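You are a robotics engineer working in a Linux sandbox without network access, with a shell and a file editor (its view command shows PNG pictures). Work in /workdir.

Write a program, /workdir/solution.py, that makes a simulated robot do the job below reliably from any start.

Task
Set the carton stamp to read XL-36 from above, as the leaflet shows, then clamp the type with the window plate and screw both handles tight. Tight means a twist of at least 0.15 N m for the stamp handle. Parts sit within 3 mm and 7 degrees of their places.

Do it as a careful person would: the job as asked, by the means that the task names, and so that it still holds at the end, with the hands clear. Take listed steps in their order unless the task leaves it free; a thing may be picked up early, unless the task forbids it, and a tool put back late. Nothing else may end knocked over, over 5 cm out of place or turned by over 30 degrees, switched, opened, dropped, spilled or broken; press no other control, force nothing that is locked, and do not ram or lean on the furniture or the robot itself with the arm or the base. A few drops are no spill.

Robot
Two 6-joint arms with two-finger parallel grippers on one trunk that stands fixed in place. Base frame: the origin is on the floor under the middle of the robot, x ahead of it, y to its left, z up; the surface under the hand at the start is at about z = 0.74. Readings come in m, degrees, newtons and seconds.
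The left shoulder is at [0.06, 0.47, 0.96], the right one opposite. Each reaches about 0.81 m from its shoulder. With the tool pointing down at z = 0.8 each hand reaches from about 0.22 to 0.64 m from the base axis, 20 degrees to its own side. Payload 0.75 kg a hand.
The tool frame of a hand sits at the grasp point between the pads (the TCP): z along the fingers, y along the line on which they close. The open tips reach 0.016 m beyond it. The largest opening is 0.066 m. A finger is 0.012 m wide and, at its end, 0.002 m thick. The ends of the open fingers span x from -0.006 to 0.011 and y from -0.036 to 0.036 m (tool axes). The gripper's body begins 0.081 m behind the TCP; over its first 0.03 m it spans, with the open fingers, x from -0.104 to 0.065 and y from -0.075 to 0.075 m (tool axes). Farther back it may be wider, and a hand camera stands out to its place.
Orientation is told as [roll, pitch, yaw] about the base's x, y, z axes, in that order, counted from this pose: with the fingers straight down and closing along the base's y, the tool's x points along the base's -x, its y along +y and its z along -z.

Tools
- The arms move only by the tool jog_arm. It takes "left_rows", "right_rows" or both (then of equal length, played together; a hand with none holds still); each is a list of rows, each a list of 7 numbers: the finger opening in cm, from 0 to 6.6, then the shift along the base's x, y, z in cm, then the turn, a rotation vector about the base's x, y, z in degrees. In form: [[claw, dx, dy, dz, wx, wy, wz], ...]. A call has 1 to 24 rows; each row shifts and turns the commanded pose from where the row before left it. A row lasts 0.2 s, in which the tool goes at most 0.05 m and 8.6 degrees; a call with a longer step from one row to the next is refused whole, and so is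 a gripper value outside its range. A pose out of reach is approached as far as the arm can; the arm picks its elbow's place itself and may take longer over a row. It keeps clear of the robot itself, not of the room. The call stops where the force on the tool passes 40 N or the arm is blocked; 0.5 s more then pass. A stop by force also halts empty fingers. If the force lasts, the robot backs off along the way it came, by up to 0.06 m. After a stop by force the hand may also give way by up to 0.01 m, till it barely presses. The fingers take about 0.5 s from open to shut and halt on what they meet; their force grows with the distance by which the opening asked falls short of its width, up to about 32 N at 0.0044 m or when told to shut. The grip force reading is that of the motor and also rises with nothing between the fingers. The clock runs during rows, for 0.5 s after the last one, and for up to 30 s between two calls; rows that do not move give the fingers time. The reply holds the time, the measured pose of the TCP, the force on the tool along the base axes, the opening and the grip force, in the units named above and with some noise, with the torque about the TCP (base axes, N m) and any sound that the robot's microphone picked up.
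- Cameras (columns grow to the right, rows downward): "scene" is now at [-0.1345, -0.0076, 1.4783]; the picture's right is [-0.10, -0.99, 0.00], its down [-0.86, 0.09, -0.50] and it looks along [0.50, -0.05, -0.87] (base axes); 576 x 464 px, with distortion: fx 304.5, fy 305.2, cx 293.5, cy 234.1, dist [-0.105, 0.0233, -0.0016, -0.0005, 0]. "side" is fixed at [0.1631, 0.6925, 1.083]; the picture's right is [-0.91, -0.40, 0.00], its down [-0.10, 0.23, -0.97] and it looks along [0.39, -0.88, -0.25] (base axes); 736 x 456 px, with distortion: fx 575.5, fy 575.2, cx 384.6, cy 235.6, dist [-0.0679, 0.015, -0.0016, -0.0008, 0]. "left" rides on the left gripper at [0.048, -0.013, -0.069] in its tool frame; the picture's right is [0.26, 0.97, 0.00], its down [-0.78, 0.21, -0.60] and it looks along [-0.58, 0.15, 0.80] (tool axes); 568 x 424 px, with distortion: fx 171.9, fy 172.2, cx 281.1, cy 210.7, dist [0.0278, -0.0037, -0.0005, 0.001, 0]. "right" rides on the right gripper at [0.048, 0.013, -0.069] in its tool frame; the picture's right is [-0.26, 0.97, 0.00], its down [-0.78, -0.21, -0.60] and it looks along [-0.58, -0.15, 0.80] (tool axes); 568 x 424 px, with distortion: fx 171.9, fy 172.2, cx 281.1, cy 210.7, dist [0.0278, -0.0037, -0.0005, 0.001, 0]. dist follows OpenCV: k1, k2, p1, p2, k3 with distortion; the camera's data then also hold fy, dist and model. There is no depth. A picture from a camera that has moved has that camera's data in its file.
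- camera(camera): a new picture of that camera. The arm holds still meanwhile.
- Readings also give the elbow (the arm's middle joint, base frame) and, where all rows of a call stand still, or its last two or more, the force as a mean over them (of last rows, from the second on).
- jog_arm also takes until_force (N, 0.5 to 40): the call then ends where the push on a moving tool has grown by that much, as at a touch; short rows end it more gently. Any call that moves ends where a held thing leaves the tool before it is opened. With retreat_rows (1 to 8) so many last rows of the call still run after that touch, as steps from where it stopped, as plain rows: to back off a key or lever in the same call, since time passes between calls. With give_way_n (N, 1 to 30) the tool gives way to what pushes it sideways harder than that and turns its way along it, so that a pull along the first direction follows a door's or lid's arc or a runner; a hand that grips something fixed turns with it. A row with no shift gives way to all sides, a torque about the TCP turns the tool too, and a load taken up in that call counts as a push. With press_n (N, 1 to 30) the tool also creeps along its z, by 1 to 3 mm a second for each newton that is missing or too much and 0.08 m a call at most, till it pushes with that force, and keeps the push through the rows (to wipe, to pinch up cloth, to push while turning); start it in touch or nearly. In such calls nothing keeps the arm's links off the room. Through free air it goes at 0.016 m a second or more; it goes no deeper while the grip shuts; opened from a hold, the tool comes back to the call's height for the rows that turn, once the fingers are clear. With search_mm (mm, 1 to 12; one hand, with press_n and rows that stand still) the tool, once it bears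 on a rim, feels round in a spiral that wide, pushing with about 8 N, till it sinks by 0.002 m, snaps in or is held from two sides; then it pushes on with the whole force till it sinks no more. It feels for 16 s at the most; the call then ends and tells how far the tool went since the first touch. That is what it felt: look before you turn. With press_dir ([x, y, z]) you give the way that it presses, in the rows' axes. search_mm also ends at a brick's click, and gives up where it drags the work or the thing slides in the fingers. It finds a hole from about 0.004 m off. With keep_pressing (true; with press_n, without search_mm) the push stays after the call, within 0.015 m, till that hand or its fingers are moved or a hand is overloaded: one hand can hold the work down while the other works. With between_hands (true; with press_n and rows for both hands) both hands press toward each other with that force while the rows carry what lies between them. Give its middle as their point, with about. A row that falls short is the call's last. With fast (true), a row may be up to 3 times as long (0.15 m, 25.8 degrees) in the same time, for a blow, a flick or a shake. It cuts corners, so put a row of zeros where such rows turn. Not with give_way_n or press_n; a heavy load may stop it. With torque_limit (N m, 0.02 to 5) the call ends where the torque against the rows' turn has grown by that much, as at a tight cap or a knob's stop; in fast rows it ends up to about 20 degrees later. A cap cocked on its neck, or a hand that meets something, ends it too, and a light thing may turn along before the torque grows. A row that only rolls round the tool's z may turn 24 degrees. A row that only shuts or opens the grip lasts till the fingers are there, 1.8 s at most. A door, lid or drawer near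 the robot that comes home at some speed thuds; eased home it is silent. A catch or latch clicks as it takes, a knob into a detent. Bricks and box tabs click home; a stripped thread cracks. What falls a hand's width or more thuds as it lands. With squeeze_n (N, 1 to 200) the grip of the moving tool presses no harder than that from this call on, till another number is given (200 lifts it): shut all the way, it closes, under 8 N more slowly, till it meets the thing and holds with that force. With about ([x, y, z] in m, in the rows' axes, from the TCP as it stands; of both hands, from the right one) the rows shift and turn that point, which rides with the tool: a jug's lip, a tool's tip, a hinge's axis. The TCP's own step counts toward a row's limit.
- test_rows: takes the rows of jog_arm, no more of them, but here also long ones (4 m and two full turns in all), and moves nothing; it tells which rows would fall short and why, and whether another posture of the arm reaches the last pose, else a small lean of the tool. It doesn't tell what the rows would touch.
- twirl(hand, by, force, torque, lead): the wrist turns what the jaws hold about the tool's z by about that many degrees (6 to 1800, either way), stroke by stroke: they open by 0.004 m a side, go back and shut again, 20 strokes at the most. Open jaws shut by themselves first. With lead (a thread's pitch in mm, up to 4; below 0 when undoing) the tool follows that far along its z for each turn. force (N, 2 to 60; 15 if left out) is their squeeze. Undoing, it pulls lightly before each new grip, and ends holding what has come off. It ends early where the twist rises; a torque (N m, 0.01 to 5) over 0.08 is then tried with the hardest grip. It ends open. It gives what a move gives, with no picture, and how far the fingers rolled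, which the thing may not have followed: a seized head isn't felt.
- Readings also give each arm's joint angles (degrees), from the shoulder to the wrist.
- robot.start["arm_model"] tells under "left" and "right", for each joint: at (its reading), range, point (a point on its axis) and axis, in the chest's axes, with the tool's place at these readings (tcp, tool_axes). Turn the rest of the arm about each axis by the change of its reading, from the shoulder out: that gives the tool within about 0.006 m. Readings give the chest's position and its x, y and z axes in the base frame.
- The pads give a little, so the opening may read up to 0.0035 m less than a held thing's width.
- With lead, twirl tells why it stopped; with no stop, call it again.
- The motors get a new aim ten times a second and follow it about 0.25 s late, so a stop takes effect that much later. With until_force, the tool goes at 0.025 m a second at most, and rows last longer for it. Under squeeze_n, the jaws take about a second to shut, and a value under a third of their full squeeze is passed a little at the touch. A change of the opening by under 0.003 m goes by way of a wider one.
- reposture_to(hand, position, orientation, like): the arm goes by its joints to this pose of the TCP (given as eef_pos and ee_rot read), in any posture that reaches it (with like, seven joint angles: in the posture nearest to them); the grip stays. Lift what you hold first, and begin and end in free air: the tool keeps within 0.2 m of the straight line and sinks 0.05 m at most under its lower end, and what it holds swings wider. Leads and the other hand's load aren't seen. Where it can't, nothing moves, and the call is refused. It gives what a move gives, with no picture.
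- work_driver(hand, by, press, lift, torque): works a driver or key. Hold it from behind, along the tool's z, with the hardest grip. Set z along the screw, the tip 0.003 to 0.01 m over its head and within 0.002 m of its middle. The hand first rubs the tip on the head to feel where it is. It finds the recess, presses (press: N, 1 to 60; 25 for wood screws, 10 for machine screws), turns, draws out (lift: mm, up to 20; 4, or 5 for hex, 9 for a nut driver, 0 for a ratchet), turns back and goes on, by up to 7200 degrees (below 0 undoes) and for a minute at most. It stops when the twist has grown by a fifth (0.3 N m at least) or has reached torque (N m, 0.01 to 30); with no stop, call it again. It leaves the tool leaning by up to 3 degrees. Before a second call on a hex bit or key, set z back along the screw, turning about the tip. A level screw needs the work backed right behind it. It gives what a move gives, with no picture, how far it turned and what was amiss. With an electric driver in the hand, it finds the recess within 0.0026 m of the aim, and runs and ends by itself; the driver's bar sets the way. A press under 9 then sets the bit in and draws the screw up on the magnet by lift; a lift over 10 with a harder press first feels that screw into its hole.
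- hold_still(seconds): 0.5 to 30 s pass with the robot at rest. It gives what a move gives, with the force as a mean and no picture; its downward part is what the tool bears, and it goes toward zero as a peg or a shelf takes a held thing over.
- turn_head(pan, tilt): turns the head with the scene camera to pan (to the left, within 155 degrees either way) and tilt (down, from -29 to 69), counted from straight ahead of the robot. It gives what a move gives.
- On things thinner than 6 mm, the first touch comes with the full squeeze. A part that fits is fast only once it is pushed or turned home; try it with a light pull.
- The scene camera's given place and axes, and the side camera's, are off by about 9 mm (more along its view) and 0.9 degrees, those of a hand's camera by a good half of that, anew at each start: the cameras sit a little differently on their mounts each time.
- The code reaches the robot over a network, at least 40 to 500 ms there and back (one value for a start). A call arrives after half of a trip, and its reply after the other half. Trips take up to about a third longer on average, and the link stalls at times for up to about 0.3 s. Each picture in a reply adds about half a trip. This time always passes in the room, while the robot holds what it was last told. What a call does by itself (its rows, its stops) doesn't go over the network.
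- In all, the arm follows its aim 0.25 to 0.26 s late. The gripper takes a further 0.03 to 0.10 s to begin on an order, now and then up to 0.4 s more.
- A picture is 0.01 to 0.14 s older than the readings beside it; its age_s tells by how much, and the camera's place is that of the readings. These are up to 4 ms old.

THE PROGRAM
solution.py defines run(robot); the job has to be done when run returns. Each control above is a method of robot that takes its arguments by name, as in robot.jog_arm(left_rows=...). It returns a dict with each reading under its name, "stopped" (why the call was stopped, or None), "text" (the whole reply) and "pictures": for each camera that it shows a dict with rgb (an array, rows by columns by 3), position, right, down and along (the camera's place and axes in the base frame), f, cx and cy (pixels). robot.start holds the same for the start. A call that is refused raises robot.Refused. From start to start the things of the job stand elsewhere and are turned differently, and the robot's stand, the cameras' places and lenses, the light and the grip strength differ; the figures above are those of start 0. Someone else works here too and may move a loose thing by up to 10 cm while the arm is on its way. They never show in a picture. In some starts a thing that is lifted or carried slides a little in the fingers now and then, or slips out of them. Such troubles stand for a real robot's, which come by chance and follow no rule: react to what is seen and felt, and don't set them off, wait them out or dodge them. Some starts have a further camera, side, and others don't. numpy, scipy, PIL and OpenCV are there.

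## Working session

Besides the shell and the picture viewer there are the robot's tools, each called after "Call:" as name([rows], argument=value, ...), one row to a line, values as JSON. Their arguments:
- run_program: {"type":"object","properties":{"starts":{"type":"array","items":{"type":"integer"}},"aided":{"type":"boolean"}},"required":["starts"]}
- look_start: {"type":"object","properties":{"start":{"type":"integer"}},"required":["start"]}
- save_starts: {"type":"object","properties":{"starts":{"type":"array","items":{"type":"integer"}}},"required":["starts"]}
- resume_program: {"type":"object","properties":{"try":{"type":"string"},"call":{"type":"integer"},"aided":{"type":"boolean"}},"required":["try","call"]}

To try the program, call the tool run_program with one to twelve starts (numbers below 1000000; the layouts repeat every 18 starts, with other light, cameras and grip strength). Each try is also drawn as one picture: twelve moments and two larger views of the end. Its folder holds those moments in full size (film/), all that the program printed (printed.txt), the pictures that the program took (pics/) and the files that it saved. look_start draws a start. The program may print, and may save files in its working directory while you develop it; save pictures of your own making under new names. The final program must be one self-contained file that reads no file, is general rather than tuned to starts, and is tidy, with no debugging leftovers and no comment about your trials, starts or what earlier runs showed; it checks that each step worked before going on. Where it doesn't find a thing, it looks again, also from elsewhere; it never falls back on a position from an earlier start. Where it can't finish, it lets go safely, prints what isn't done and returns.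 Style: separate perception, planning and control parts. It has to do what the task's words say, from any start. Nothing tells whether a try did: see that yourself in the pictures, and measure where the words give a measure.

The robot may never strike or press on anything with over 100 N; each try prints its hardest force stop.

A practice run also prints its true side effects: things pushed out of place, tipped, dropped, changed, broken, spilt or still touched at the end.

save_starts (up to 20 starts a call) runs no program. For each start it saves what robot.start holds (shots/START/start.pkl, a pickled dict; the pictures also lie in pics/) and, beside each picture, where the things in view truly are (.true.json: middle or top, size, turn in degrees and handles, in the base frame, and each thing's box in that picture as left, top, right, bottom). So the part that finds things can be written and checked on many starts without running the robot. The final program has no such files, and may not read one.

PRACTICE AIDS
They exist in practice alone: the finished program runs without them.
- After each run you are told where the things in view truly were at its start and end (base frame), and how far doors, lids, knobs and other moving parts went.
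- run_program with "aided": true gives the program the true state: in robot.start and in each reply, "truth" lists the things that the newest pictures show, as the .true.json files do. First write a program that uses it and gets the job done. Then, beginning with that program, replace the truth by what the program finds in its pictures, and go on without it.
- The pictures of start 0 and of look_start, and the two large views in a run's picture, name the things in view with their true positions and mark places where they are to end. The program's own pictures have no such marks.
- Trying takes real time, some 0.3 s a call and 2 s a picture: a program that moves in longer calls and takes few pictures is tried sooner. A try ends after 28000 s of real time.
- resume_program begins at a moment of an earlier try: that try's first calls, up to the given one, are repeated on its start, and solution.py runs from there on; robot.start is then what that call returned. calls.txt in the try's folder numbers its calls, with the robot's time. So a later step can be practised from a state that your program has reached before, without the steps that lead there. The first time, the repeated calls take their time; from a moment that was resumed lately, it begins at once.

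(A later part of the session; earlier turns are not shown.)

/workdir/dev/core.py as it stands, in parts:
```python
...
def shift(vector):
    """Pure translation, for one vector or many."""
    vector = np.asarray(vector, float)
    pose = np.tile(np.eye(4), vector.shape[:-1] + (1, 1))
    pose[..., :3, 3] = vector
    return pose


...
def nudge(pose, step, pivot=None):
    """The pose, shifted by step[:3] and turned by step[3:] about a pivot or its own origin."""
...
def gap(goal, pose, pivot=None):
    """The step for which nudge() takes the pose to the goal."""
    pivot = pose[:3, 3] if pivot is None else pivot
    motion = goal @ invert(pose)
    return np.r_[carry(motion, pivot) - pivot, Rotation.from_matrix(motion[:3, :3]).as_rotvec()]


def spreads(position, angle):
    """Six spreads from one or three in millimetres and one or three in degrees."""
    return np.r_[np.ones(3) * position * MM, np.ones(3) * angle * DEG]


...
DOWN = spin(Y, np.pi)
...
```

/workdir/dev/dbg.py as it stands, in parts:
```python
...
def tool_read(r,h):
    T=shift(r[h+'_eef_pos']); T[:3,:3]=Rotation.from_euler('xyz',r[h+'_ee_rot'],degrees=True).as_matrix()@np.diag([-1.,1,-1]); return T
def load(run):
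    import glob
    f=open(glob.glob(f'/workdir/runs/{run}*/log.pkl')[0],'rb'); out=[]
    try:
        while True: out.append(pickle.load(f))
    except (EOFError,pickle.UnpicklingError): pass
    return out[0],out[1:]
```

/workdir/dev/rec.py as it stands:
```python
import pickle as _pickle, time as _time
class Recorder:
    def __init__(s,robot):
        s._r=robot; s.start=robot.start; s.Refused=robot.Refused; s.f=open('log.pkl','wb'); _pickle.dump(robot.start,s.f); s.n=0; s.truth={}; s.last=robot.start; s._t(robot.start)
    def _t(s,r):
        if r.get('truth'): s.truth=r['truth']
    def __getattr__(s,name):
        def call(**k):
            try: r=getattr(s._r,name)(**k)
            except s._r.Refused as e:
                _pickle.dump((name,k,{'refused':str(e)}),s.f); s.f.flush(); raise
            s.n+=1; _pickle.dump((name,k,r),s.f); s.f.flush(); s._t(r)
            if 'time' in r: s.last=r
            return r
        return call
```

```bash
cd /workdir; cat > tmp/an8.py <<'E'
import sys; sys.path.insert(0,'/workdir/dev')
from dbg import *
np.set_printoptions(formatter={'float':lambda x:f'{x:7.2f}'})
st,log=load(sys.argv[1]); T0=None
for i,(n,k,r) in enumerate(log):
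    if n=='reposture_to' and k['hand']=='right':
        C=shift(k['position']); C[:3,:3]=Rotation.from_euler('xyz',k['orientation'],degrees=True).as_matrix(); C=C@DOWN
    if n=='jog_arm' and 'right_rows' in k:
        for row in k['right_rows']: C=nudge(C,np.array(row[1:])*spreads(10,1))
        T=tool_read(r,'right')
        if T0 is None: T0,C0=T,C
        if int(sys.argv[2])<=i<int(sys.argv[3]): print(i,'cmd',gap(C,C0)/spreads(1,1),'read',gap(T,T0)/spreads(1,1),np.array(r['right_joint angles'])[[0,1,3,4,5,6]])
E
python tmp/an8.py 012 3 50
```

```text
3 cmd [  -0.00   -0.00    0.00    0.00    0.00    0.00] read [   0.00   -0.00    0.00    0.00    0.00    0.00] [  36.90   54.80   44.80   24.60   64.20  -60.80]
4 cmd [  -0.00   -0.00   -0.00    0.00    0.05   -0.09] read [   0.10    0.10    0.00    0.00    0.00    0.00] [  36.90   54.80   44.70   24.60   64.30  -60.80]
5 cmd [  -0.00    0.00   -0.00    0.00    0.10   -0.17] read [   0.10    0.10   -0.10    0.00    0.00    0.00] [  36.90   54.80   44.70   24.60   64.20  -60.80]
6 cmd [   0.00    0.00   -0.00    0.01    0.15   -0.26] read [   0.20    0.10   -0.20   -0.00    0.09   -0.25] [  36.90   54.80   44.80   24.50   64.20  -60.50]
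7 cmd [   0.00    0.00   -0.00    0.01    0.20   -0.35] read [   0.20    0.10   -0.30   -0.00    0.09   -0.25] [  36.90   54.80   44.80   24.60   64.20  -60.50]
8 cmd [  -0.00    0.00   -0.00    0.01    0.25   -0.44] read [   0.10    0.10   -0.50    0.00    0.09   -0.35] [  36.90   54.80   44.80   24.60   64.20  -60.50]
9 cmd [   0.00    0.00   -0.00    0.01    0.29   -0.52] read [   0.10    0.10   -0.60    0.00    0.09   -0.35] [  36.90   54.80   44.80   24.60   64.20  -60.50]
10 cmd [   0.00    0.00   -0.00    0.02    0.34   -0.61] read [   0.40    0.30   -0.90   -0.00    0.18   -0.30] [  36.90   54.80   44.80   24.60   64.20  -60.50]
11 cmd [   0.00    0.00   -0.00    0.02    0.39   -0.70] read [   0.40    0.30   -1.00    0.00    0.35   -0.61] [  36.90   54.80   44.80   24.60   64.20  -60.10]
12 cmd [   0.00    0.00   -0.00    0.02    0.44   -0.78] read [   0.40    0.30   -1.10    0.00    0.35   -0.61] [  36.90   54.80   44.80   24.60   64.10  -60.10]
13 cmd [   0.00    0.00   -0.00    0.02    0.39   -0.70] read [   0.30    0.30   -1.30    0.00    0.35   -0.61] [  36.90   54.90   44.80   24.60   64.10  -60.10]
14 cmd [   0.00    0.00   -0.00    0.02    0.34   -0.61] read [   0.30    0.30   -1.40    0.00    0.35   -0.61] [  36.90   54.90   44.80   24.60   64.10  -60.10]
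15 cmd [   0.00    0.00   -0.00    0.01    0.29   -0.52] read [   0.00    0.10   -1.60    0.00    0.35   -0.61] [  36.90   54.90   44.80   24.60   64.10  -60.10]
16 cmd [   0.00    0.00   -0.00    0.01    0.25   -0.44] read [   0.50    0.30   -1.60    0.10    0.18   -0.70] [  36.90   54.90   44.90   24.60   63.90  -60.10]
17 cmd [   0.00    0.00   -0.00    0.01    0.20   -0.35] read [   0.50    0.20   -1.80    0.10    0.18   -0.70] [  36.90   54.90   44.90   24.60   63.90  -60.10]
18 cmd [   0.00    0.00   -0.00    0.01    0.15   -0.26] read [   0.40    0.20   -2.00    0.10    0.26   -0.66] [  36.90   54.90   44.90   24.60   63.90  -60.10]
19 cmd [   0.00    0.00   -0.00    0.00    0.10   -0.17] read [   0.20    0.40   -2.10    0.00    0.09   -0.35] [  36.90   54.90   45.00   24.60   63.90  -60.50]
20 cmd [  -0.00    0.00   -0.00    0.00    0.05   -0.09] read [   0.10    0.30   -2.30    0.00    0.09   -0.35] [  36.90   54.90   45.00   24.60   63.90  -60.50]
21 cmd [  -0.00    0.00   -0.00   -0.00    0.00    0.00] read [   0.10    0.30   -2.40    0.00    0.09   -0.35] [  36.90   54.90   45.00   24.60   63.90  -60.50]
22 cmd [   0.00    0.00   -0.00   -0.00   -0.05    0.09] read [   0.00    0.30   -2.60    0.00    0.09   -0.35] [  36.90   54.90   45.00   24.60   63.90  -60.50]
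23 cmd [   0.00    0.00   -0.00   -0.00   -0.10    0.17] read [   0.00    0.20   -2.70    0.00   -0.09   -0.05] [  36.90   54.90   45.00   24.60   63.90  -61.00]
24 cmd [   0.00    0.00   -0.00   -0.01   -0.15    0.26] read [   0.00    0.20   -2.70    0.00   -0.09   -0.05] [  36.90   54.90   45.00   24.60   63.90  -61.00]
25 cmd [   0.00    0.00   -0.00   -0.01   -0.20    0.35] read [  -0.30    0.10   -2.80    0.00    0.00    0.00] [  36.90   54.90   44.90   24.60   64.00  -61.00]
26 cmd [  -0.30   -0.15   -0.09   -0.06   -0.12    0.39] read [  -0.30    0.10   -2.80   -0.00    0.00    0.10] [  36.90   54.90   45.00   24.60   64.00  -61.00]
27 cmd [  -0.61   -0.29   -0.18   -0.11   -0.04    0.43] read [  -0.40   -0.20   -3.10   -0.10    0.09    0.05] [  36.90   54.90   45.10   24.60   64.00  -61.00]
28 cmd [  -0.91   -0.44   -0.27   -0.16    0.03    0.47] read [  -0.90   -0.50   -4.60   -0.20    0.09    0.05] [  37.00   54.90   45.30   24.60   63.80  -61.10]
29 cmd [  -1.21   -0.59   -0.36   -0.21    0.11    0.52] read [  -1.10   -0.50   -4.70   -0.20   -0.00    0.40] [  37.00   54.90   45.30   24.60   63.80  -61.40]
30 cmd [  -1.51   -0.74   -0.45   -0.26    0.19    0.56] read [  -1.10   -0.50   -4.80   -0.20   -0.00    0.40] [  37.00   54.90   45.40   24.60   63.80  -61.40]
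31 cmd [  -1.82   -0.89   -0.54   -0.30    0.26    0.60] read [  -1.80   -1.00   -4.80   -0.30    0.26    0.44] [  37.00   54.90   45.30   24.60   64.20  -61.40]
32 cmd [  -2.12   -1.04   -0.62   -0.35    0.34    0.64] read [  -1.80   -1.00   -4.80   -0.30    0.26    0.44] [  37.00   54.90   45.30   24.60   64.20  -61.40]
33 cmd [  -2.42   -1.19   -0.71   -0.40    0.42    0.68] read [  -2.80   -1.30   -5.00   -0.50    0.53    0.58] [  37.00   54.90   45.30   24.60   64.50  -61.30]
34 cmd [  -2.73   -1.33   -0.80   -0.45    0.49    0.72] read [  -2.90   -1.40   -5.00   -0.50    0.53    0.58] [  37.00   54.90   45.30   24.60   64.50  -61.30]
35 cmd [  -3.03   -1.48   -0.88   -0.50    0.57    0.77] read [  -3.00   -1.30   -5.10   -0.50    0.53    0.58] [  37.00   54.90   45.30   24.60   64.50  -61.30]
36 cmd [  -2.73   -1.33   -0.80   -0.45    0.49    0.72] read [  -3.00   -1.30   -5.10   -0.50    0.53    0.58] [  37.00   54.90   45.30   24.60   64.50  -61.30]
37 cmd [  -2.42   -1.19   -0.71   -0.40    0.42    0.68] read [  -3.00   -1.20   -5.10   -0.50    0.53    0.58] [  37.00   54.90   45.30   24.60   64.50  -61.30]
38 cmd [  -2.12   -1.04   -0.62   -0.35    0.34    0.64] read [  -2.20   -0.20   -2.10   -0.30    0.44    0.54] [  37.00   55.00   44.70   24.60   64.90  -61.10]
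39 cmd [  -1.82   -0.89   -0.54   -0.30    0.26    0.60] read [  -2.20   -0.20   -2.20   -0.30    0.44    0.54] [  37.00   55.00   44.70   24.60   64.90  -61.10]
40 cmd [  -1.51   -0.74   -0.45   -0.26    0.19    0.56] read [  -2.20   -0.10   -2.20   -0.30    0.44    0.54] [  37.00   55.00   44.60   24.60   64.90  -61.10]
41 cmd [  -1.21   -0.59   -0.36   -0.21    0.11    0.52] read [  -2.10   -0.10   -2.20   -0.30    0.44    0.54] [  37.00   55.00   44.60   24.60   64.90  -61.10]
42 cmd [  -0.91   -0.44   -0.27   -0.16    0.03    0.47] read [  -2.10   -0.10   -2.20   -0.30    0.44    0.54] [  37.00   55.00   44.60   24.60   64.90  -61.10]
43 cmd [  -0.61   -0.29   -0.18   -0.11   -0.04    0.43] read [  -0.10    0.60   -2.40    0.00   -0.26    0.66] [  37.00   55.00   44.80   24.60   64.00  -61.60]
44 cmd [  -0.30   -0.15   -0.09   -0.06   -0.12    0.39] read [  -0.20    0.60   -2.70    0.00   -0.26    0.66] [  37.00   55.00   44.80   24.60   64.00  -61.60]
45 cmd [   0.00    0.00   -0.00   -0.01   -0.20    0.35] read [  -0.20    0.50   -2.80    0.00   -0.26    0.66] [  37.00   55.00   44.90   24.70   64.00  -61.60]
46 cmd [   0.30    0.15    0.09    0.04   -0.27    0.31] read [  -0.30    0.50   -2.90    0.00   -0.26    0.66] [  37.00   55.00   44.90   24.70   64.00  -61.60]
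47 cmd [   0.61    0.29    0.18    0.09   -0.35    0.27] read [   0.30    0.50   -3.00    0.00   -0.26    0.26] [  37.00   55.00   44.90   24.60   63.90  -61.30]
48 cmd [   0.91    0.44    0.28    0.14   -0.43    0.22] read [   0.40    0.50   -3.00    0.00   -0.26    0.26] [  37.00   55.00   44.80   24.50   63.90  -61.20]
49 cmd [   0.60    0.76    0.28    0.14   -0.43    0.26] read [   0.50    0.50   -3.00    0.00   -0.26    0.26] [  37.00   55.00   44.80   24.50   63.90  -61.20]
```

```bash
cd /workdir && ls src dev runs && wc -l src/*.py && cat build.py
```

```text
dev:
__pycache__
core.py
dbg.py
kfit.py
kin0.py
rec.py
vis0.py
x1.py
x2.py
xp.py

runs:
002_start1
003_start0
004_start0
005_start0
006_start0
007_start0
008_start0
009_start0
009_start1
009_start2
011_start0
012_start0

src:
a_base.py
b_models.py
c_vision.py
e_motion.py
g_control.py
  139 src/a_base.py
  204 src/b_models.py
  302 src/c_vision.py
  111 src/e_motion.py
  124 src/g_control.py
  880 total
import glob,sys
text='\n\n\n'.join(open(f).read().strip('\n') for f in sorted(glob.glob('/workdir/src/*.py')))+'\n'
open('/workdir/dev/core.py','w').write(text)
if len(sys.argv)>1 and sys.argv[1]=='final': open('/workdir/solution.py','w').write(text)
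elif len(sys.argv)>1: open('/workdir/solution.py','w').write(text+'\n\n'+open('/workdir/dev/rec.py').read()+'\n\n'+open(sys.argv[1]).read())
```

```bash
cd /workdir && cat src/a_base.py src/b_models.py
```

```text
"""Sets the carton stamp to XL-36, lays the window plate on it and screws both handles tight.

Lengths are in metres and angles in radians. Poses are 4x4 matrices, in the board frame unless
said otherwise: its origin lies on the board under the middle of the stamp frame, x points away
from the robot, y to the left and z up.
"""
import itertools

import cv2
import numpy as np
from scipy.spatial import ConvexHull
from scipy.spatial.transform import Rotation

MM = 1e-3
DEG = np.pi / 180
X, Y, Z = np.eye(3)


class Trouble(Exception):
    """A step cannot be carried out."""


# ======================================================================================
# Geometry
# ======================================================================================

def unit(vectors):
    return vectors / (np.linalg.norm(vectors, axis=-1, keepdims=True) + 1e-12)


def wrap(angle):
    return (angle + np.pi) % (2 * np.pi) - np.pi


def shift(vector):
    """Pure translation, for one vector or many."""
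    vector = np.asarray(vector, float)
    pose = np.tile(np.eye(4), vector.shape[:-1] + (1, 1))
    pose[..., :3, 3] = vector
    return pose


def spin(axis, angle):
    """Pure rotation about a unit axis, for one angle or many."""
    angle = np.asarray(angle, float)[..., None, None]
    cross = np.zeros((4, 4))
    cross[:3, :3] = [[0, -axis[2], axis[1]], [axis[2], 0, -axis[0]], [-axis[1], axis[0], 0]]
    return np.eye(4) + np.sin(angle) * cross + (1 - np.cos(angle)) * (cross @ cross)


def invert(pose):
    result = np.zeros_like(pose)
    result[..., :3, :3] = np.swapaxes(pose[..., :3, :3], -1, -2)
    result[..., :3, 3] = -(result[..., :3, :3] @ pose[..., :3, 3:])[..., 0]
    result[..., 3, 3] = 1
    return result


def carry(pose, points):
    """The points, taken along by one pose or by each of many."""
    if pose.ndim == 2:
        return points @ pose[:3, :3].T + pose[:3, 3]
    return points @ np.swapaxes(pose[..., :3, :3], -1, -2) + pose[..., None, :3, 3]


def nudge(pose, step, pivot=None):
    """The pose, shifted by step[:3] and turned by step[3:] about a pivot or its own origin."""
    pivot = pose[:3, 3] if pivot is None else pivot
    motion = np.eye(4)
    motion[:3, :3] = cv2.Rodrigues(np.array(step[3:], float))[0]
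    motion[:3, 3] = pivot + step[:3] - motion[:3, :3] @ pivot
    return motion @ pose


def gap(goal, pose, pivot=None):
    """The step for which nudge() takes the pose to the goal."""
    pivot = pose[:3, 3] if pivot is None else pivot
    motion = goal @ invert(pose)
    return np.r_[carry(motion, pivot) - pivot, Rotation.from_matrix(motion[:3, :3]).as_rotvec()]


def spreads(position, angle):
    """Six spreads from one or three in millimetres and one or three in degrees."""
    return np.r_[np.ones(3) * position * MM, np.ones(3) * angle * DEG]


def box(xs, ys, zs):
    """Corners of a box whose bounds are given in millimetres."""
    return np.array(list(itertools.product(xs, ys, zs)), float) * MM


def post(centre, rings):
    """Corners of an eight-sided post round the (radius, height) rings, in millimetres."""
    angles = np.arange(8) * np.pi / 4
    corners = [(centre[0] + 1.08 * radius * np.cos(angle),
                centre[1] + 1.08 * radius * np.sin(angle), height)
               for radius, height in rings for angle in angles]
    return np.array(corners) * MM


def solids_of(pieces):
    """The bounding planes of convex pieces, twelve to a piece."""
    faces = [np.unique(ConvexHull(piece).equations.round(7), axis=0) for piece in pieces]
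    return np.array([np.resize(planes, (12, 4)) for planes in faces])


def skin_of(pieces, spacing):
    """Points along the edges and face diagonals of convex pieces."""
    points = []
    for piece in pieces:
        pairs = {tuple(sorted(pair)) for triangle in ConvexHull(piece).simplices
                 for pair in itertools.combinations(triangle, 2)}
        for a, b in pairs:
            count = int(np.linalg.norm(piece[b] - piece[a]) / spacing) + 2
            points.extend(np.linspace(piece[a], piece[b], count))
    return np.unique(np.round(points, 5), axis=0)


def distances(solids, points):
    """A lower bound of each point's distance from each solid; negative inside."""
    heights = points @ solids[..., :3].reshape(-1, 3).T + solids[..., 3].ravel()
    return heights.reshape(points.shape[:-1] + solids.shape[:2]).max(-1)


def screened(solids, eye, points, reach=1.0):
    """Whether a solid lies on the line of sight from the eye to each point."""
    if not len(solids) or not len(points):
        return np.zeros(len(points), bool)
    at_eye = (solids[..., :3] @ eye + solids[..., 3] + 0.3 * MM).astype(np.float32)
    slopes = (points - eye) @ solids[..., :3].reshape(-1, 3).T + 1e-12
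    slopes = slopes.astype(np.float32).reshape((len(points),) + solids.shape[:2])
    crossings = -at_eye / slopes
    enter = np.where(slopes < 0, crossings, 0).max(-1)
    leave = np.where(slopes > 0, crossings, reach).min(-1)
    return (enter < np.minimum(leave, reach)).any(-1)


def placed(solids, pose):
    return solids @ invert(pose)
# ======================================================================================
# Models: the arms, the board and the parts
# ======================================================================================

TABLE_HEIGHT = 0.74
BOARD_THICKNESS = 11 * MM
BOARD_X, BOARD_Y = (-140, 180), (-245, 245)
FRAME_TOP, SLOT_LENGTH = 18 * MM, 94.5 * MM
TYPE_TOP = 32 * MM
PLATE_THICKNESS = 5 * MM
STUD_TOP, STUD_Y = 49 * MM, 70 * MM
HANDLE_HEIGHT, BULB_HEIGHT, BULB_RADIUS = 49 * MM, 32 * MM, 16 * MM
WIDEST_OPENING = 66 * MM
SOCKETS = [(-65, 205, 20.3), (15, 205, 18), (95, 205, 19), (-65, -140, 12.7), (-65, -205, 22),
           (-65, 140, 16.8), (15, 140, 23.4), (95, 140, 25)]


class Chain:
    """One arm's nominal kinematics, from its shoulder to the tool."""

    UPPER = np.array([0.05955, 0, 0.3])
    FOREARM, WRIST = 0.3, 0.19974
    MASSES = [(1, 0.79, (0.043, 0, 0.216)), (2, 0.32, (0, 0, 0.105)), (3, 0.41, (0, 0, 0.252)),
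              (4, 0.115, (0, 0, 0.047)), (5, 0.42, (-0.034, 0, 0.095)), (5, 0.17, (0, 0, 0.15))]

    def __init__(self, sign):
        self.sign = sign
        self.axes = [sign * Z, Y, Y, sign * Z, Y, sign * Z]
        self.links = shift([0 * Z, 0 * Z, self.UPPER, 0 * Z, self.FOREARM * Z, 0 * Z])

    def frames(self, joints):
        """The frame of each joint and, last, that of the tool."""
        frames, frame = [], np.eye(4)
        for link, axis, angle in zip(self.links, self.axes, np.moveaxis(joints, -1, 0)):
            frame = frame @ link @ spin(axis, angle)
            frames.append(frame)
        return frames + [frame @ shift(self.WRIST * Z)]

    def tool(self, joints):
        return self.frames(joints)[-1]

    def joints(self, tool):
        """Joint angles with the elbow up; it is straight where the wrist is out of reach."""
        wrist = tool[..., :3, 3] - self.WRIST * tool[..., :3, 2]
        upper, crook = np.linalg.norm(self.UPPER), np.arctan2(self.UPPER[0], self.UPPER[2])
        cosine = ((wrist ** 2).sum(-1) - upper ** 2 - self.FOREARM ** 2) / (2 * upper * self.FOREARM)
        bend = np.arccos(np.clip(cosine, -1, 1))
        waist = np.arctan2(wrist[..., 1], wrist[..., 0])
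        lean = (np.arctan2(np.hypot(wrist[..., 0], wrist[..., 1]), wrist[..., 2])
                - np.arctan2(self.FOREARM * np.sin(bend), upper + self.FOREARM * np.cos(bend)))
        rest = spin(Y, -lean - bend) @ spin(Z, -waist) @ tool
        return np.stack([self.sign * waist, lean - crook, bend + crook,
                         self.sign * np.arctan2(rest[..., 1, 2], rest[..., 0, 2]),
                         np.arccos(np.clip(rest[..., 2, 2], -1, 1)),
                         self.sign * np.arctan2(rest[..., 2, 1], -rest[..., 2, 0])], -1)

    def jacobian(self, joints, point, base=np.eye(4)):
        """How each joint shifts a point of the tool and turns the tool."""
        frames = base @ np.array(self.frames(joints))
        axes = np.array([frame[:3, :3] @ axis for frame, axis in zip(frames, self.axes)])
        return np.c_[np.cross(axes, carry(frames[-1], point) - frames[:6, :3, 3]), axes].T

    def loads(self, joints):
        """The torque of the arm's own weight on each joint."""
        frames = self.frames(joints)
        torques = np.zeros(np.shape(joints))
        for link, mass, centre in self.MASSES:
            place = frames[link][..., :3, :3] @ np.array(centre) + frames[link][..., :3, 3]
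            for joint in range(link + 1):
                axis = frames[joint][..., :3, :3] @ self.axes[joint]
                lever = place - frames[joint][..., :3, 3]
                torques[..., joint] -= 9.81 * mass * (axis[..., 0] * lever[..., 1]
                                                      - axis[..., 1] * lever[..., 0])
        return torques


class Outline:
    """Points on the edges of a thing, with the step to the next one and the brighter side."""

    def __init__(self, points, steps, brighter=None):
        self.points, self.steps = points, steps
        self.brighter = np.zeros_like(points) if brighter is None else brighter

    @classmethod
    def along(cls, segments, spacing, brighter=None):
        points, steps, owners = [], [], []
        for index, (start, end) in enumerate(np.array(segments, float)):
            count = max(1, round(np.linalg.norm(end - start) / spacing))
            points.extend(start + np.outer(np.arange(count) + 0.5, end - start) / count)
            steps.extend([(end - start) / count] * count)
            owners.extend([index] * count)
        return cls(np.array(points), np.array(steps),
                   None if brighter is None else np.array(brighter)[owners])

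    def __getitem__(self, chosen):
        return Outline(self.points[chosen], self.steps[chosen], self.brighter[chosen])

    def __add__(self, other):
        return Outline(np.vstack([self.points, other.points]), np.vstack([self.steps, other.steps]),
                       np.vstack([self.brighter, other.brighter]))


def ring(xs, ys, z):
    """The four sides of a level rectangle, given in millimetres."""
    corners = box(xs, ys, [z])[[0, 1, 3, 2]]
    return list(zip(corners, np.roll(corners, 1, axis=0)))


def uprights(xs, ys, zs):
    return list(box(xs, ys, zs).reshape(4, 2, 3))


def walls(outer_x, outer_y, inner_x, inner_y, zs):
    """The four boxes that make a rectangular rim."""
    return [box((outer_x[0], inner_x[0]), outer_y, zs), box((inner_x[1], outer_x[1]), outer_y, zs),
            box(outer_x, (outer_y[0], inner_y[0]), zs), box(outer_x, (inner_y[1], outer_y[1]), zs)]


def both(half, middle=0):
    return middle - half, middle + half


class Hand:
    """The shape of a hand in its tool frame."""

    SECTIONS = [((-1.5, 9.5), (0, 2.6), 15.5), ((-16, 17.5), (0, 19.5), -25),
                ((-25, 25), (0, 29), -50), ((-20, 20), (0, 29), -78)]
    TIP = np.array([4, 0, 15.5]) * MM

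    def __init__(self, sign):
        sections = [box(xs, ys, [z]) for xs, ys, z in self.SECTIONS]
        self.finger = [np.vstack(pair) for pair in zip(sections, sections[1:])]
        body = [box(both(18), both(75), (-92, -81)), box(both(32), both(75), (-103, -92)),
                box((30, 68), both(14, 13 * sign), (-100, -68)),
                box((-115, -30), both(24), (-137, -95)), box((-35, 30), both(35), (-230, -100))]
        finger = np.vstack([skin_of(self.finger[:1], 5 * MM), skin_of(self.finger[1:], 12 * MM)])
        body = skin_of(body, 25 * MM)
        self._skin = np.vstack([finger, finger * (1, -1, 1), body])
        self._sides = np.outer(np.repeat([0.5, -0.5, 0], [len(finger), len(finger), len(body)]), Y)
        self.margins = np.interp(self._skin[:, 2], [-0.08, -0.02, 0.01], [7 * MM, 2 * MM, 0])

    def skin(self, opening):
        return self._skin + opening * self._sides

    def fingers(self, opening):
        pieces = [piece + opening / 2 * Y for piece in self.finger]
        return pieces + [piece * (1, -1, 1) for piece in pieces]


class Fingertips:
    """The edges of the empty fingers that a hand's camera sees against the background."""

    solids = ()

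    def __init__(self, opening):
        far, near, outer, far_root, outer_root = np.array(
            [(-1.1, 0, 15.5), (9.3, 0, 15.5), (8.4, 2.6, 15.5), (-13.3, 3.3, -18),
             (15.6, 16.6, -18)]) * MM + opening / 2 * Y
        segments = np.array([(far, near), (near, outer), (far, far_root), (outer, outer_root)])
        brighter = np.array([Z, Z, -X - Y, X + Y])
        mirror = (1, -1, 1)
        self.edges = Outline.along(np.vstack([segments, segments * mirror]), 1.2 * MM,
                                   np.vstack([brighter, brighter * mirror]))

    def outline(self, eye):
        return self.edges


class Board:
    """The board with everything that is fixed to it."""

    def __init__(self):
        frame, slot = (both(27), both(90)), (both(10.5), both(47.2))
        rests = [((85, 155), both(5, y)) for y in (-17, -123)]
        rims = [(both(15, x), both(width / 2 + 5, y), both(11, x), both(width / 2 + 1, y))
                for x, y, width in SOCKETS]
        pieces = ([box(BOARD_X, BOARD_Y, (-30, 0))] + walls(*frame, *slot, (0, 18))
                  + [post((0, y), [(3, 18), (3, 49)]) for y in both(70)]
                  + [box(*rest, (0, 10)) for rest in rests]
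                  + [piece for rim in rims for piece in walls(*rim, (0, 8.3))])
        self.solids = solids_of(pieces)
        leaflet = np.vstack([box((192, 420), both(255), [-11]), box((322, 420), both(255), [270])])
        self.surroundings = solids_of([leaflet, box(both(900), both(900), (-90, -11))])
        fine = (ring(*frame, 18) + ring(*frame, 0) + uprights(*frame, (0, 18)) + ring(*slot, 18)
                + [side for rest in rests for side in ring(*rest, 10)]
                + [side for rim in rims for side in ring(*rim[2:], 8.3) + ring(*rim[:2], 8.3)])
        self.edges = Outline.along(fine, 3.5 * MM) + Outline.along(ring(BOARD_X, BOARD_Y, 0), 6 * MM)

    def outline(self, eye):
        return self.edges

    @staticmethod
    def covers(points, margin=0.0):
        x, y = points[..., 0], points[..., 1]
        return ((x > BOARD_X[0] * MM - margin) & (x < BOARD_X[1] * MM + margin)
                & (abs(y) < BOARD_Y[1] * MM + margin))

    @classmethod
    def ground(cls, points):
        """The height of the board or of the table under each point."""
        return np.where(cls.covers(points), 0.0, -BOARD_THICKNESS)


BOARD = Board()
```

```bash
cd /workdir && cat src/c_vision.py
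```

```text
# ======================================================================================
# Perception: pictures, outline fitting and the calibration of the arms
# ======================================================================================

def sample(image, pixels):
    """The image at fractional pixels."""
    flat = pixels.reshape(-1, 2).astype(np.float32)
    grid = np.resize(flat, (len(flat) // 512 + 1, 512, 2))
    values = cv2.remap(image, grid, None, cv2.INTER_LINEAR, borderMode=cv2.BORDER_REPLICATE)
    return values.reshape((-1,) + image.shape[2:])[:len(flat)].reshape(
        pixels.shape[:-1] + image.shape[2:])


def correlation(a, b):
    a, b = a - a.mean(), b - b.mean()
    return float((a * b).sum() / (np.sqrt((a * a).sum() * (b * b).sum()) + 1e-9))


class View:
    """A picture together with the lens and the pose of its camera."""

    def __init__(self, picture):
        self.image = np.asarray(picture["rgb"], np.float32)
        self.size = np.array(self.image.shape[1::-1])
        self.focal = np.array([picture["f"], picture.get("fy", picture["f"])])
        self.centre = np.array([picture["cx"], picture["cy"]])
        self.distortion = np.array(picture.get("dist", np.zeros(5)), float)
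        left, _, right = np.linalg.svd(np.array([picture[key] for key in ("right", "down", "along")]))
        self.stated = shift(picture["position"])
        self.stated[:3, :3] = (left @ right).T
        self.pose = self.stated
        self.free = np.ones(self.image.shape[:2], np.uint8)
        red, blue = self.image[..., 0], self.image[..., 2]
        self.warmth = cv2.GaussianBlur((red - blue) / (self.image.sum(-1) + 30), (0, 0), 1)

    @property
    def eye(self):
        return self.pose[:3, 3]

    def local(self, points):
        return (points - self.eye) @ self.pose[:3, :3]

    def lens(self, local):
        """Pixels of points given in the camera's frame."""
        depth = np.maximum(local[..., 2], 1e-3)
        x, y = local[..., 0] / depth, local[..., 1] / depth
        k1, k2, p1, p2, k3 = self.distortion
        square = np.minimum(x * x + y * y, 5.0)
        stretch = 1 + square * (k1 + square * (k2 + square * k3))
        return np.stack([x * stretch + 2 * p1 * x * y + p2 * (square + 2 * x * x),
                         y * stretch + 2 * p2 * x * y + p1 * (square + 2 * y * y)],
                        -1) * self.focal + self.centre

    def project(self, points):
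        return self.lens(self.local(points))

    def shows(self, points, past_fingers=True):
        """Whether each point lies in the picture and, if asked, clear of the fingers."""
        local = self.local(points)
        pixels = self.lens(local)
        inside = (local[..., 2] > 0.01) & ((pixels > 3) & (pixels < self.size - 4)).all(-1)
        index = np.clip(pixels + 0.5, 0, self.size - 1).astype(int)
        return inside & (self.free[index[..., 1], index[..., 0]] > 0) if past_fingers else inside

    def on_level(self, pixels, height):
        """Where the lines of sight through the pixels meet a level plane."""
        matrix = np.array([[self.focal[0], 0, self.centre[0]], [0, self.focal[1], self.centre[1]],
                           [0, 0, 1]])
        flat = cv2.undistortPoints(np.array(pixels, float).reshape(-1, 1, 2), matrix, self.distortion)
        rays = np.c_[flat[:, 0], np.ones(len(flat))] @ self.pose[:3, :3].T
        return self.eye + rays * ((height - self.eye[2]) / np.minimum(rays[:, 2:], -1e-3))

    def cover(self, pieces):
        """Marks the pixels of convex pieces, given in the camera's frame, as not free."""
        for piece in pieces:
            corners = cv2.convexHull(np.clip(self.lens(piece), -4000, 4000).astype(np.int32))
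            cv2.fillConvexPoly(self.free, corners, 0)
            cv2.polylines(self.free, [corners], True, 0, 5)

    def find_edges(self, points, steps, brighter, reach):
        """Looks across an expected outline for edges; gives their pixels, normals and weights."""
        pixels = self.project(points)
        along = self.project(points + steps / 2) - self.project(points - steps / 2)
        spacing = np.linalg.norm(along, axis=1)
        along = unit(along)
        normals = along[:, ::-1] * (-1, 1)
        polarity = np.sign(((self.project(points + brighter * 1e-4) - pixels) * normals).sum(1))
        offsets = np.arange(-reach - 1, reach + 1.01, 0.5)
        profiles = sample(self.image, pixels[:, None, None] + normals[:, None, None] * offsets[:, None, None]
                          + along[:, None, None] * np.array([[-0.8], [0], [0.8]])).mean(2)
        change = profiles[:, 2:] - profiles[:, :-2]
        contrast = np.where(polarity[:, None] == 0, np.linalg.norm(change, axis=-1),
                            change.sum(-1) * polarity[:, None] / np.sqrt(3))
        before, middle, after = contrast[:, :-2], contrast[:, 1:-1], contrast[:, 2:]
        offsets = offsets[2:-2]
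        merit = (np.clip(middle, 0, 60) * ((middle > before) & (middle >= after))
                 * np.exp(-0.5 * (offsets / (0.8 * reach)) ** 2))
        best = np.arange(len(points)), merit.argmax(1)
        bend = np.minimum(before[best] - 2 * middle[best] + after[best], -1e-6)
        found = offsets[best[1]] + np.clip(0.25 * (before[best] - after[best]) / bend, -0.5, 0.5)
        strength = np.clip((middle[best] - 4) / 20, 0, 1) * (merit[best] > 0)
        return pixels + normals * found[:, None], normals, strength, np.minimum(spacing / 3, 1)


class Fit:
    """A shape's pose, refined until its outline lies on the edges of some pictures.

    The pose is held to its first value by the spreads, which apply at the pivot.
    """

    PIXEL_NOISE = 0.6

    def __init__(self, shape, pose, views, spread, reaches, screens=(), pivot=None):
        self.pose, self.start = pose, pose
        self.pivot = pose[:3, 3].copy() if pivot is None else pivot
        self.stiffness = np.diag(spread ** -2.0) if np.ndim(spread) == 1 else np.linalg.inv(spread)
        self.information = np.zeros((6, 6))
        self.matched = self.share = 0.0
        for reach in reaches:
            matches = [self._match(shape, view, reach, screens) for view in views]
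            matches = [match for match in matches if match]
            if not matches:
                return
            for _ in range(3):
                self._improve(matches, reach)

    def _match(self, shape, view, reach, screens):
        eye = carry(invert(self.pose), view.eye)
        outline = shape.outline(eye)
        outline = outline[view.shows(carry(self.pose, outline.points))]
        outline = outline[~screened(shape.solids, eye, outline.points)]
        outline = outline[~screened(screens, view.eye, carry(self.pose, outline.points))]
        if len(outline.points) < 6:
            return None
        rotation = self.pose[:3, :3].T
        return (view, outline.points) + view.find_edges(
            carry(self.pose, outline.points), outline.steps @ rotation, outline.brighter @ rotation, reach)

    def _improve(self, matches, reach):
        information, pull = np.zeros((6, 6)), np.zeros(6)
        self.matched = expected = 0.0
        for view, points, edges, normals, strength, density in matches:
            points = carry(self.pose, points)
            local = view.local(points)
            misses = ((view.lens(local) - edges) * normals).sum(1)
            slope = normals * view.focal / local[:, 2:]
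            slope = np.c_[slope, -(slope * local[:, :2]).sum(1) / local[:, 2]] @ view.pose[:3, :3].T
            slope = np.c_[slope, np.cross(points - self.pivot, slope)]
            weights = strength * density / (1 + (misses / (0.3 * reach)) ** 2) ** 2 / self.PIXEL_NOISE ** 2
            information += slope.T @ (slope * weights[:, None])
            pull += slope.T @ (weights * misses)
            self.matched += density[(abs(misses) < 0.8) & (strength > 0.2)].sum()
            expected += density.sum()
        pull += self.stiffness @ gap(self.pose, self.start, self.pivot)
        self.pose = nudge(self.pose, -np.linalg.solve(information + self.stiffness, pull), self.pivot)
        self.information, self.share = information, self.matched / expected


def colour_chart():
    """Points on and round the board, and how warm the colour at each of them is."""
    around = np.mgrid[-0.2:0.19:0.014, -0.31:0.31:0.014, 0:1].reshape(3, -1).T
    around = around[(abs(around[:, :2]) > (0.045, 0.11)).any(1)]
    frame = np.mgrid[-0.045:0.046:0.006, -0.108:0.11:0.006, 0.017:1].reshape(3, -1).T
    blue = (abs(frame[:, :2]) < (0.027, 0.09)).all(1) & (abs(frame[:, :2]) > (0.0105, 0.047)).any(1)
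    return np.vstack([around, frame]), np.r_[BOARD.covers(around), np.where(blue, -2.0, 1.0)]


def align_by_colour(view):
    """Turns a view until the colours of the board and the frame fall into place."""
    points, warmth = colour_chart()

    def agreement(pose):
        view.pose = pose
        seen = view.shows(points)
        if seen.sum() < 50:
            return -1
        return correlation(sample(view.warmth, view.project(points[seen])), warmth[seen])

    for step, count in ((3 * DEG, 4), (1 * DEG, 2)):
        turns = itertools.product(np.arange(-count, count + 1) * step, repeat=3)
        view.pose = max([nudge(view.pose, np.r_[0, 0, 0, turn]) for turn in turns], key=agreement)


def find_board(view):
    """The board's pose in the base frame, from a view that shows all of it; or None.

    The view is given its pose in the board frame.
    """
    cell, top = 3 * MM, TABLE_HEIGHT + BOARD_THICKNESS + FRAME_TOP
    grid = np.moveaxis(np.mgrid[0.15:0.8:cell, -0.55:0.55:cell, top:1][..., 0], 0, -1)
    plan = sample(view.warmth, view.project(grid))
    patch = np.moveaxis(np.mgrid[-36:37, -36:37, 0:1][..., 0], 0, -1) * cell
    finds = []
    for yaw in np.arange(-75, 76, 3) * DEG:
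        inside = abs(carry(spin(Z, -yaw), patch)[..., :2])
        blue = (inside < (0.027, 0.09)).all(-1) & (inside > (0.0105, 0.047)).any(-1)
        scores = cv2.matchTemplate(plan, -blue.astype(np.float32), cv2.TM_CCOEFF)
        row, column = np.unravel_index(scores.argmax(), scores.shape)
        finds.append((scores.max() / blue.sum(), yaw, tuple(grid[row + 36, column + 36])))
    _, yaw, middle = max(finds)
    board = shift(middle - FRAME_TOP * Z) @ spin(Z, yaw)
    fit = Fit(BOARD, board, [view], spreads(15, (1, 1, 3)), (4, 3, 2, 1.5))
    if fit.share < 0.3 or fit.matched < 50:
        return None
    middle = view.on_level(view.project(fit.pose[:3, 3]), top - FRAME_TOP)[0]
    view.pose = invert(fit.pose) @ view.stated
    return shift(middle) @ spin(Z, np.arctan2(fit.pose[1, 0], fit.pose[0, 0]))


class Calibration:
    """Where a hand and its camera truly are, given what the arm's joints read.

    Its errors are the zeros of the six joints, the pose of the shoulder and that of the camera
    on the hand. They are fitted to all camera poses that pictures of the board have given.
    """

    DOUBT = np.r_[np.array([1, 1, 1, 4, 4, 4]) * DEG, spreads((20, 20, 8), (0.6, 0.6, 1.5)), spreads(4, 0.5)]
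    SCATTER = spreads(0.2, 0.04)

    def __init__(self, chain, shoulder, mount):
        self.chain, self.nominal_shoulder, self.nominal_mount = chain, shoulder, mount
        self.sightings, self.seen_mount = [], None
        self.covariance = np.diag(self.DOUBT ** 2)
        self._adopt(np.zeros(18))

    def _adopt(self, errors):
        self.errors, self.zeros = errors, errors[:6]
        self.shoulder = nudge(self.nominal_shoulder, errors[6:12])
        self.mount = nudge(self.nominal_mount, errors[12:])

    def tool(self, joints):
        return self.shoulder @ self.chain.tool(joints + self.zeros)

    def joints(self, tool):
        return self.chain.joints(invert(self.shoulder) @ tool) - self.zeros

    def jacobian(self, joints, point):
        return self.chain.jacobian(joints + self.zeros, point, self.shoulder)

    def _camera(self, joints):
        """The camera's pose and how it changes with each error."""
        tool = self.tool(joints)
        camera = tool @ self.mount
        slope = np.zeros((6, 18))
        slope[:, :6] = self.jacobian(joints, self.mount[:3, 3])
        slope[:, 6:12] = np.eye(6)
        slope[:3, 9:12] = np.cross(np.eye(3), camera[:3, 3] - self.shoulder[:3, 3]).T
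        slope[:3, 12:15] = slope[3:, 15:] = tool[:3, :3]
        return camera, slope

    def _refit(self):
        for _ in range(2):
            information = np.diag(self.DOUBT ** -2.0)
            pull = -information @ self.errors
            for joints, seen, weight in self.sightings:
                camera, slope = self._camera(joints)
                miss = gap(seen, camera)
                weight = weight / (1 + miss @ weight @ miss / 60) if len(self.sightings) > 3 else weight
                information += slope.T @ weight @ slope
                pull += slope.T @ weight @ miss
            if self.seen_mount:
                seen, weight = self.seen_mount
                information[12:, 12:] += weight
                pull[12:] += weight @ gap(seen, self.mount)
            self.covariance = np.linalg.inv(information)
            self._adopt(self.errors + self.covariance @ pull)

    def learn_mount(self, view, opening):
        """Finds the camera's pose on the hand from the edges of the empty fingers."""
        fingers, board_pose, free = Fingertips(opening), view.pose, view.free
        view.pose, view.free = self.mount, np.ones_like(free)
        starts = shift(np.array(list(itertools.product((-4, 0, 4), repeat=3))) * MM)
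        fit = max((Fit(fingers, start, [view], spreads(4, 0.5), (8, 5, 3, 2, 1.5), pivot=view.eye)
                   for start in starts), key=lambda fit: fit.matched)
        view.pose, view.free = board_pose, free
        if fit.share > 0.6:
            self.seen_mount = invert(fit.pose) @ self.mount, blurred(fit.information, spreads(0.3, 0.3))
            self._refit()
        return self.seen_mount is not None

    def locate(self, view, joints, screens):
        """Gives a hand camera's view its true pose and learns from it; tells if that worked."""
        camera, slope = self._camera(joints)
        doubt = slope @ self.covariance @ slope.T + np.diag(spreads(0.7, 0.15) ** 2)
        view.pose = camera
        if not self.sightings:
            align_by_colour(view)
        blur = view.focal[0] * np.sqrt(np.trace(doubt[3:, 3:]) + np.trace(doubt[:3, :3]) / 0.15 ** 2)
        reaches = [reach for reach in (8, 5, 3, 3, 2, 1.5) if reach < max(2.5 * blur, 3.5)]
        fit = Fit(BOARD, np.eye(4), [view], 2 * doubt, reaches, screens, view.eye)
        if fit.share < 0.45 or fit.matched < (25 if self.sightings else 120):
            view.pose = camera
            return False
        view.pose = invert(fit.pose) @ view.pose
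        self.sightings.append((joints, view.pose, blurred(fit.information, self.SCATTER)))
        self._refit()
        return True


def blurred(information, scatter):
    """The information that is left when an independent scatter is added."""
    return information @ np.linalg.inv(np.eye(6) + np.diag(scatter ** 2) @ information)
```

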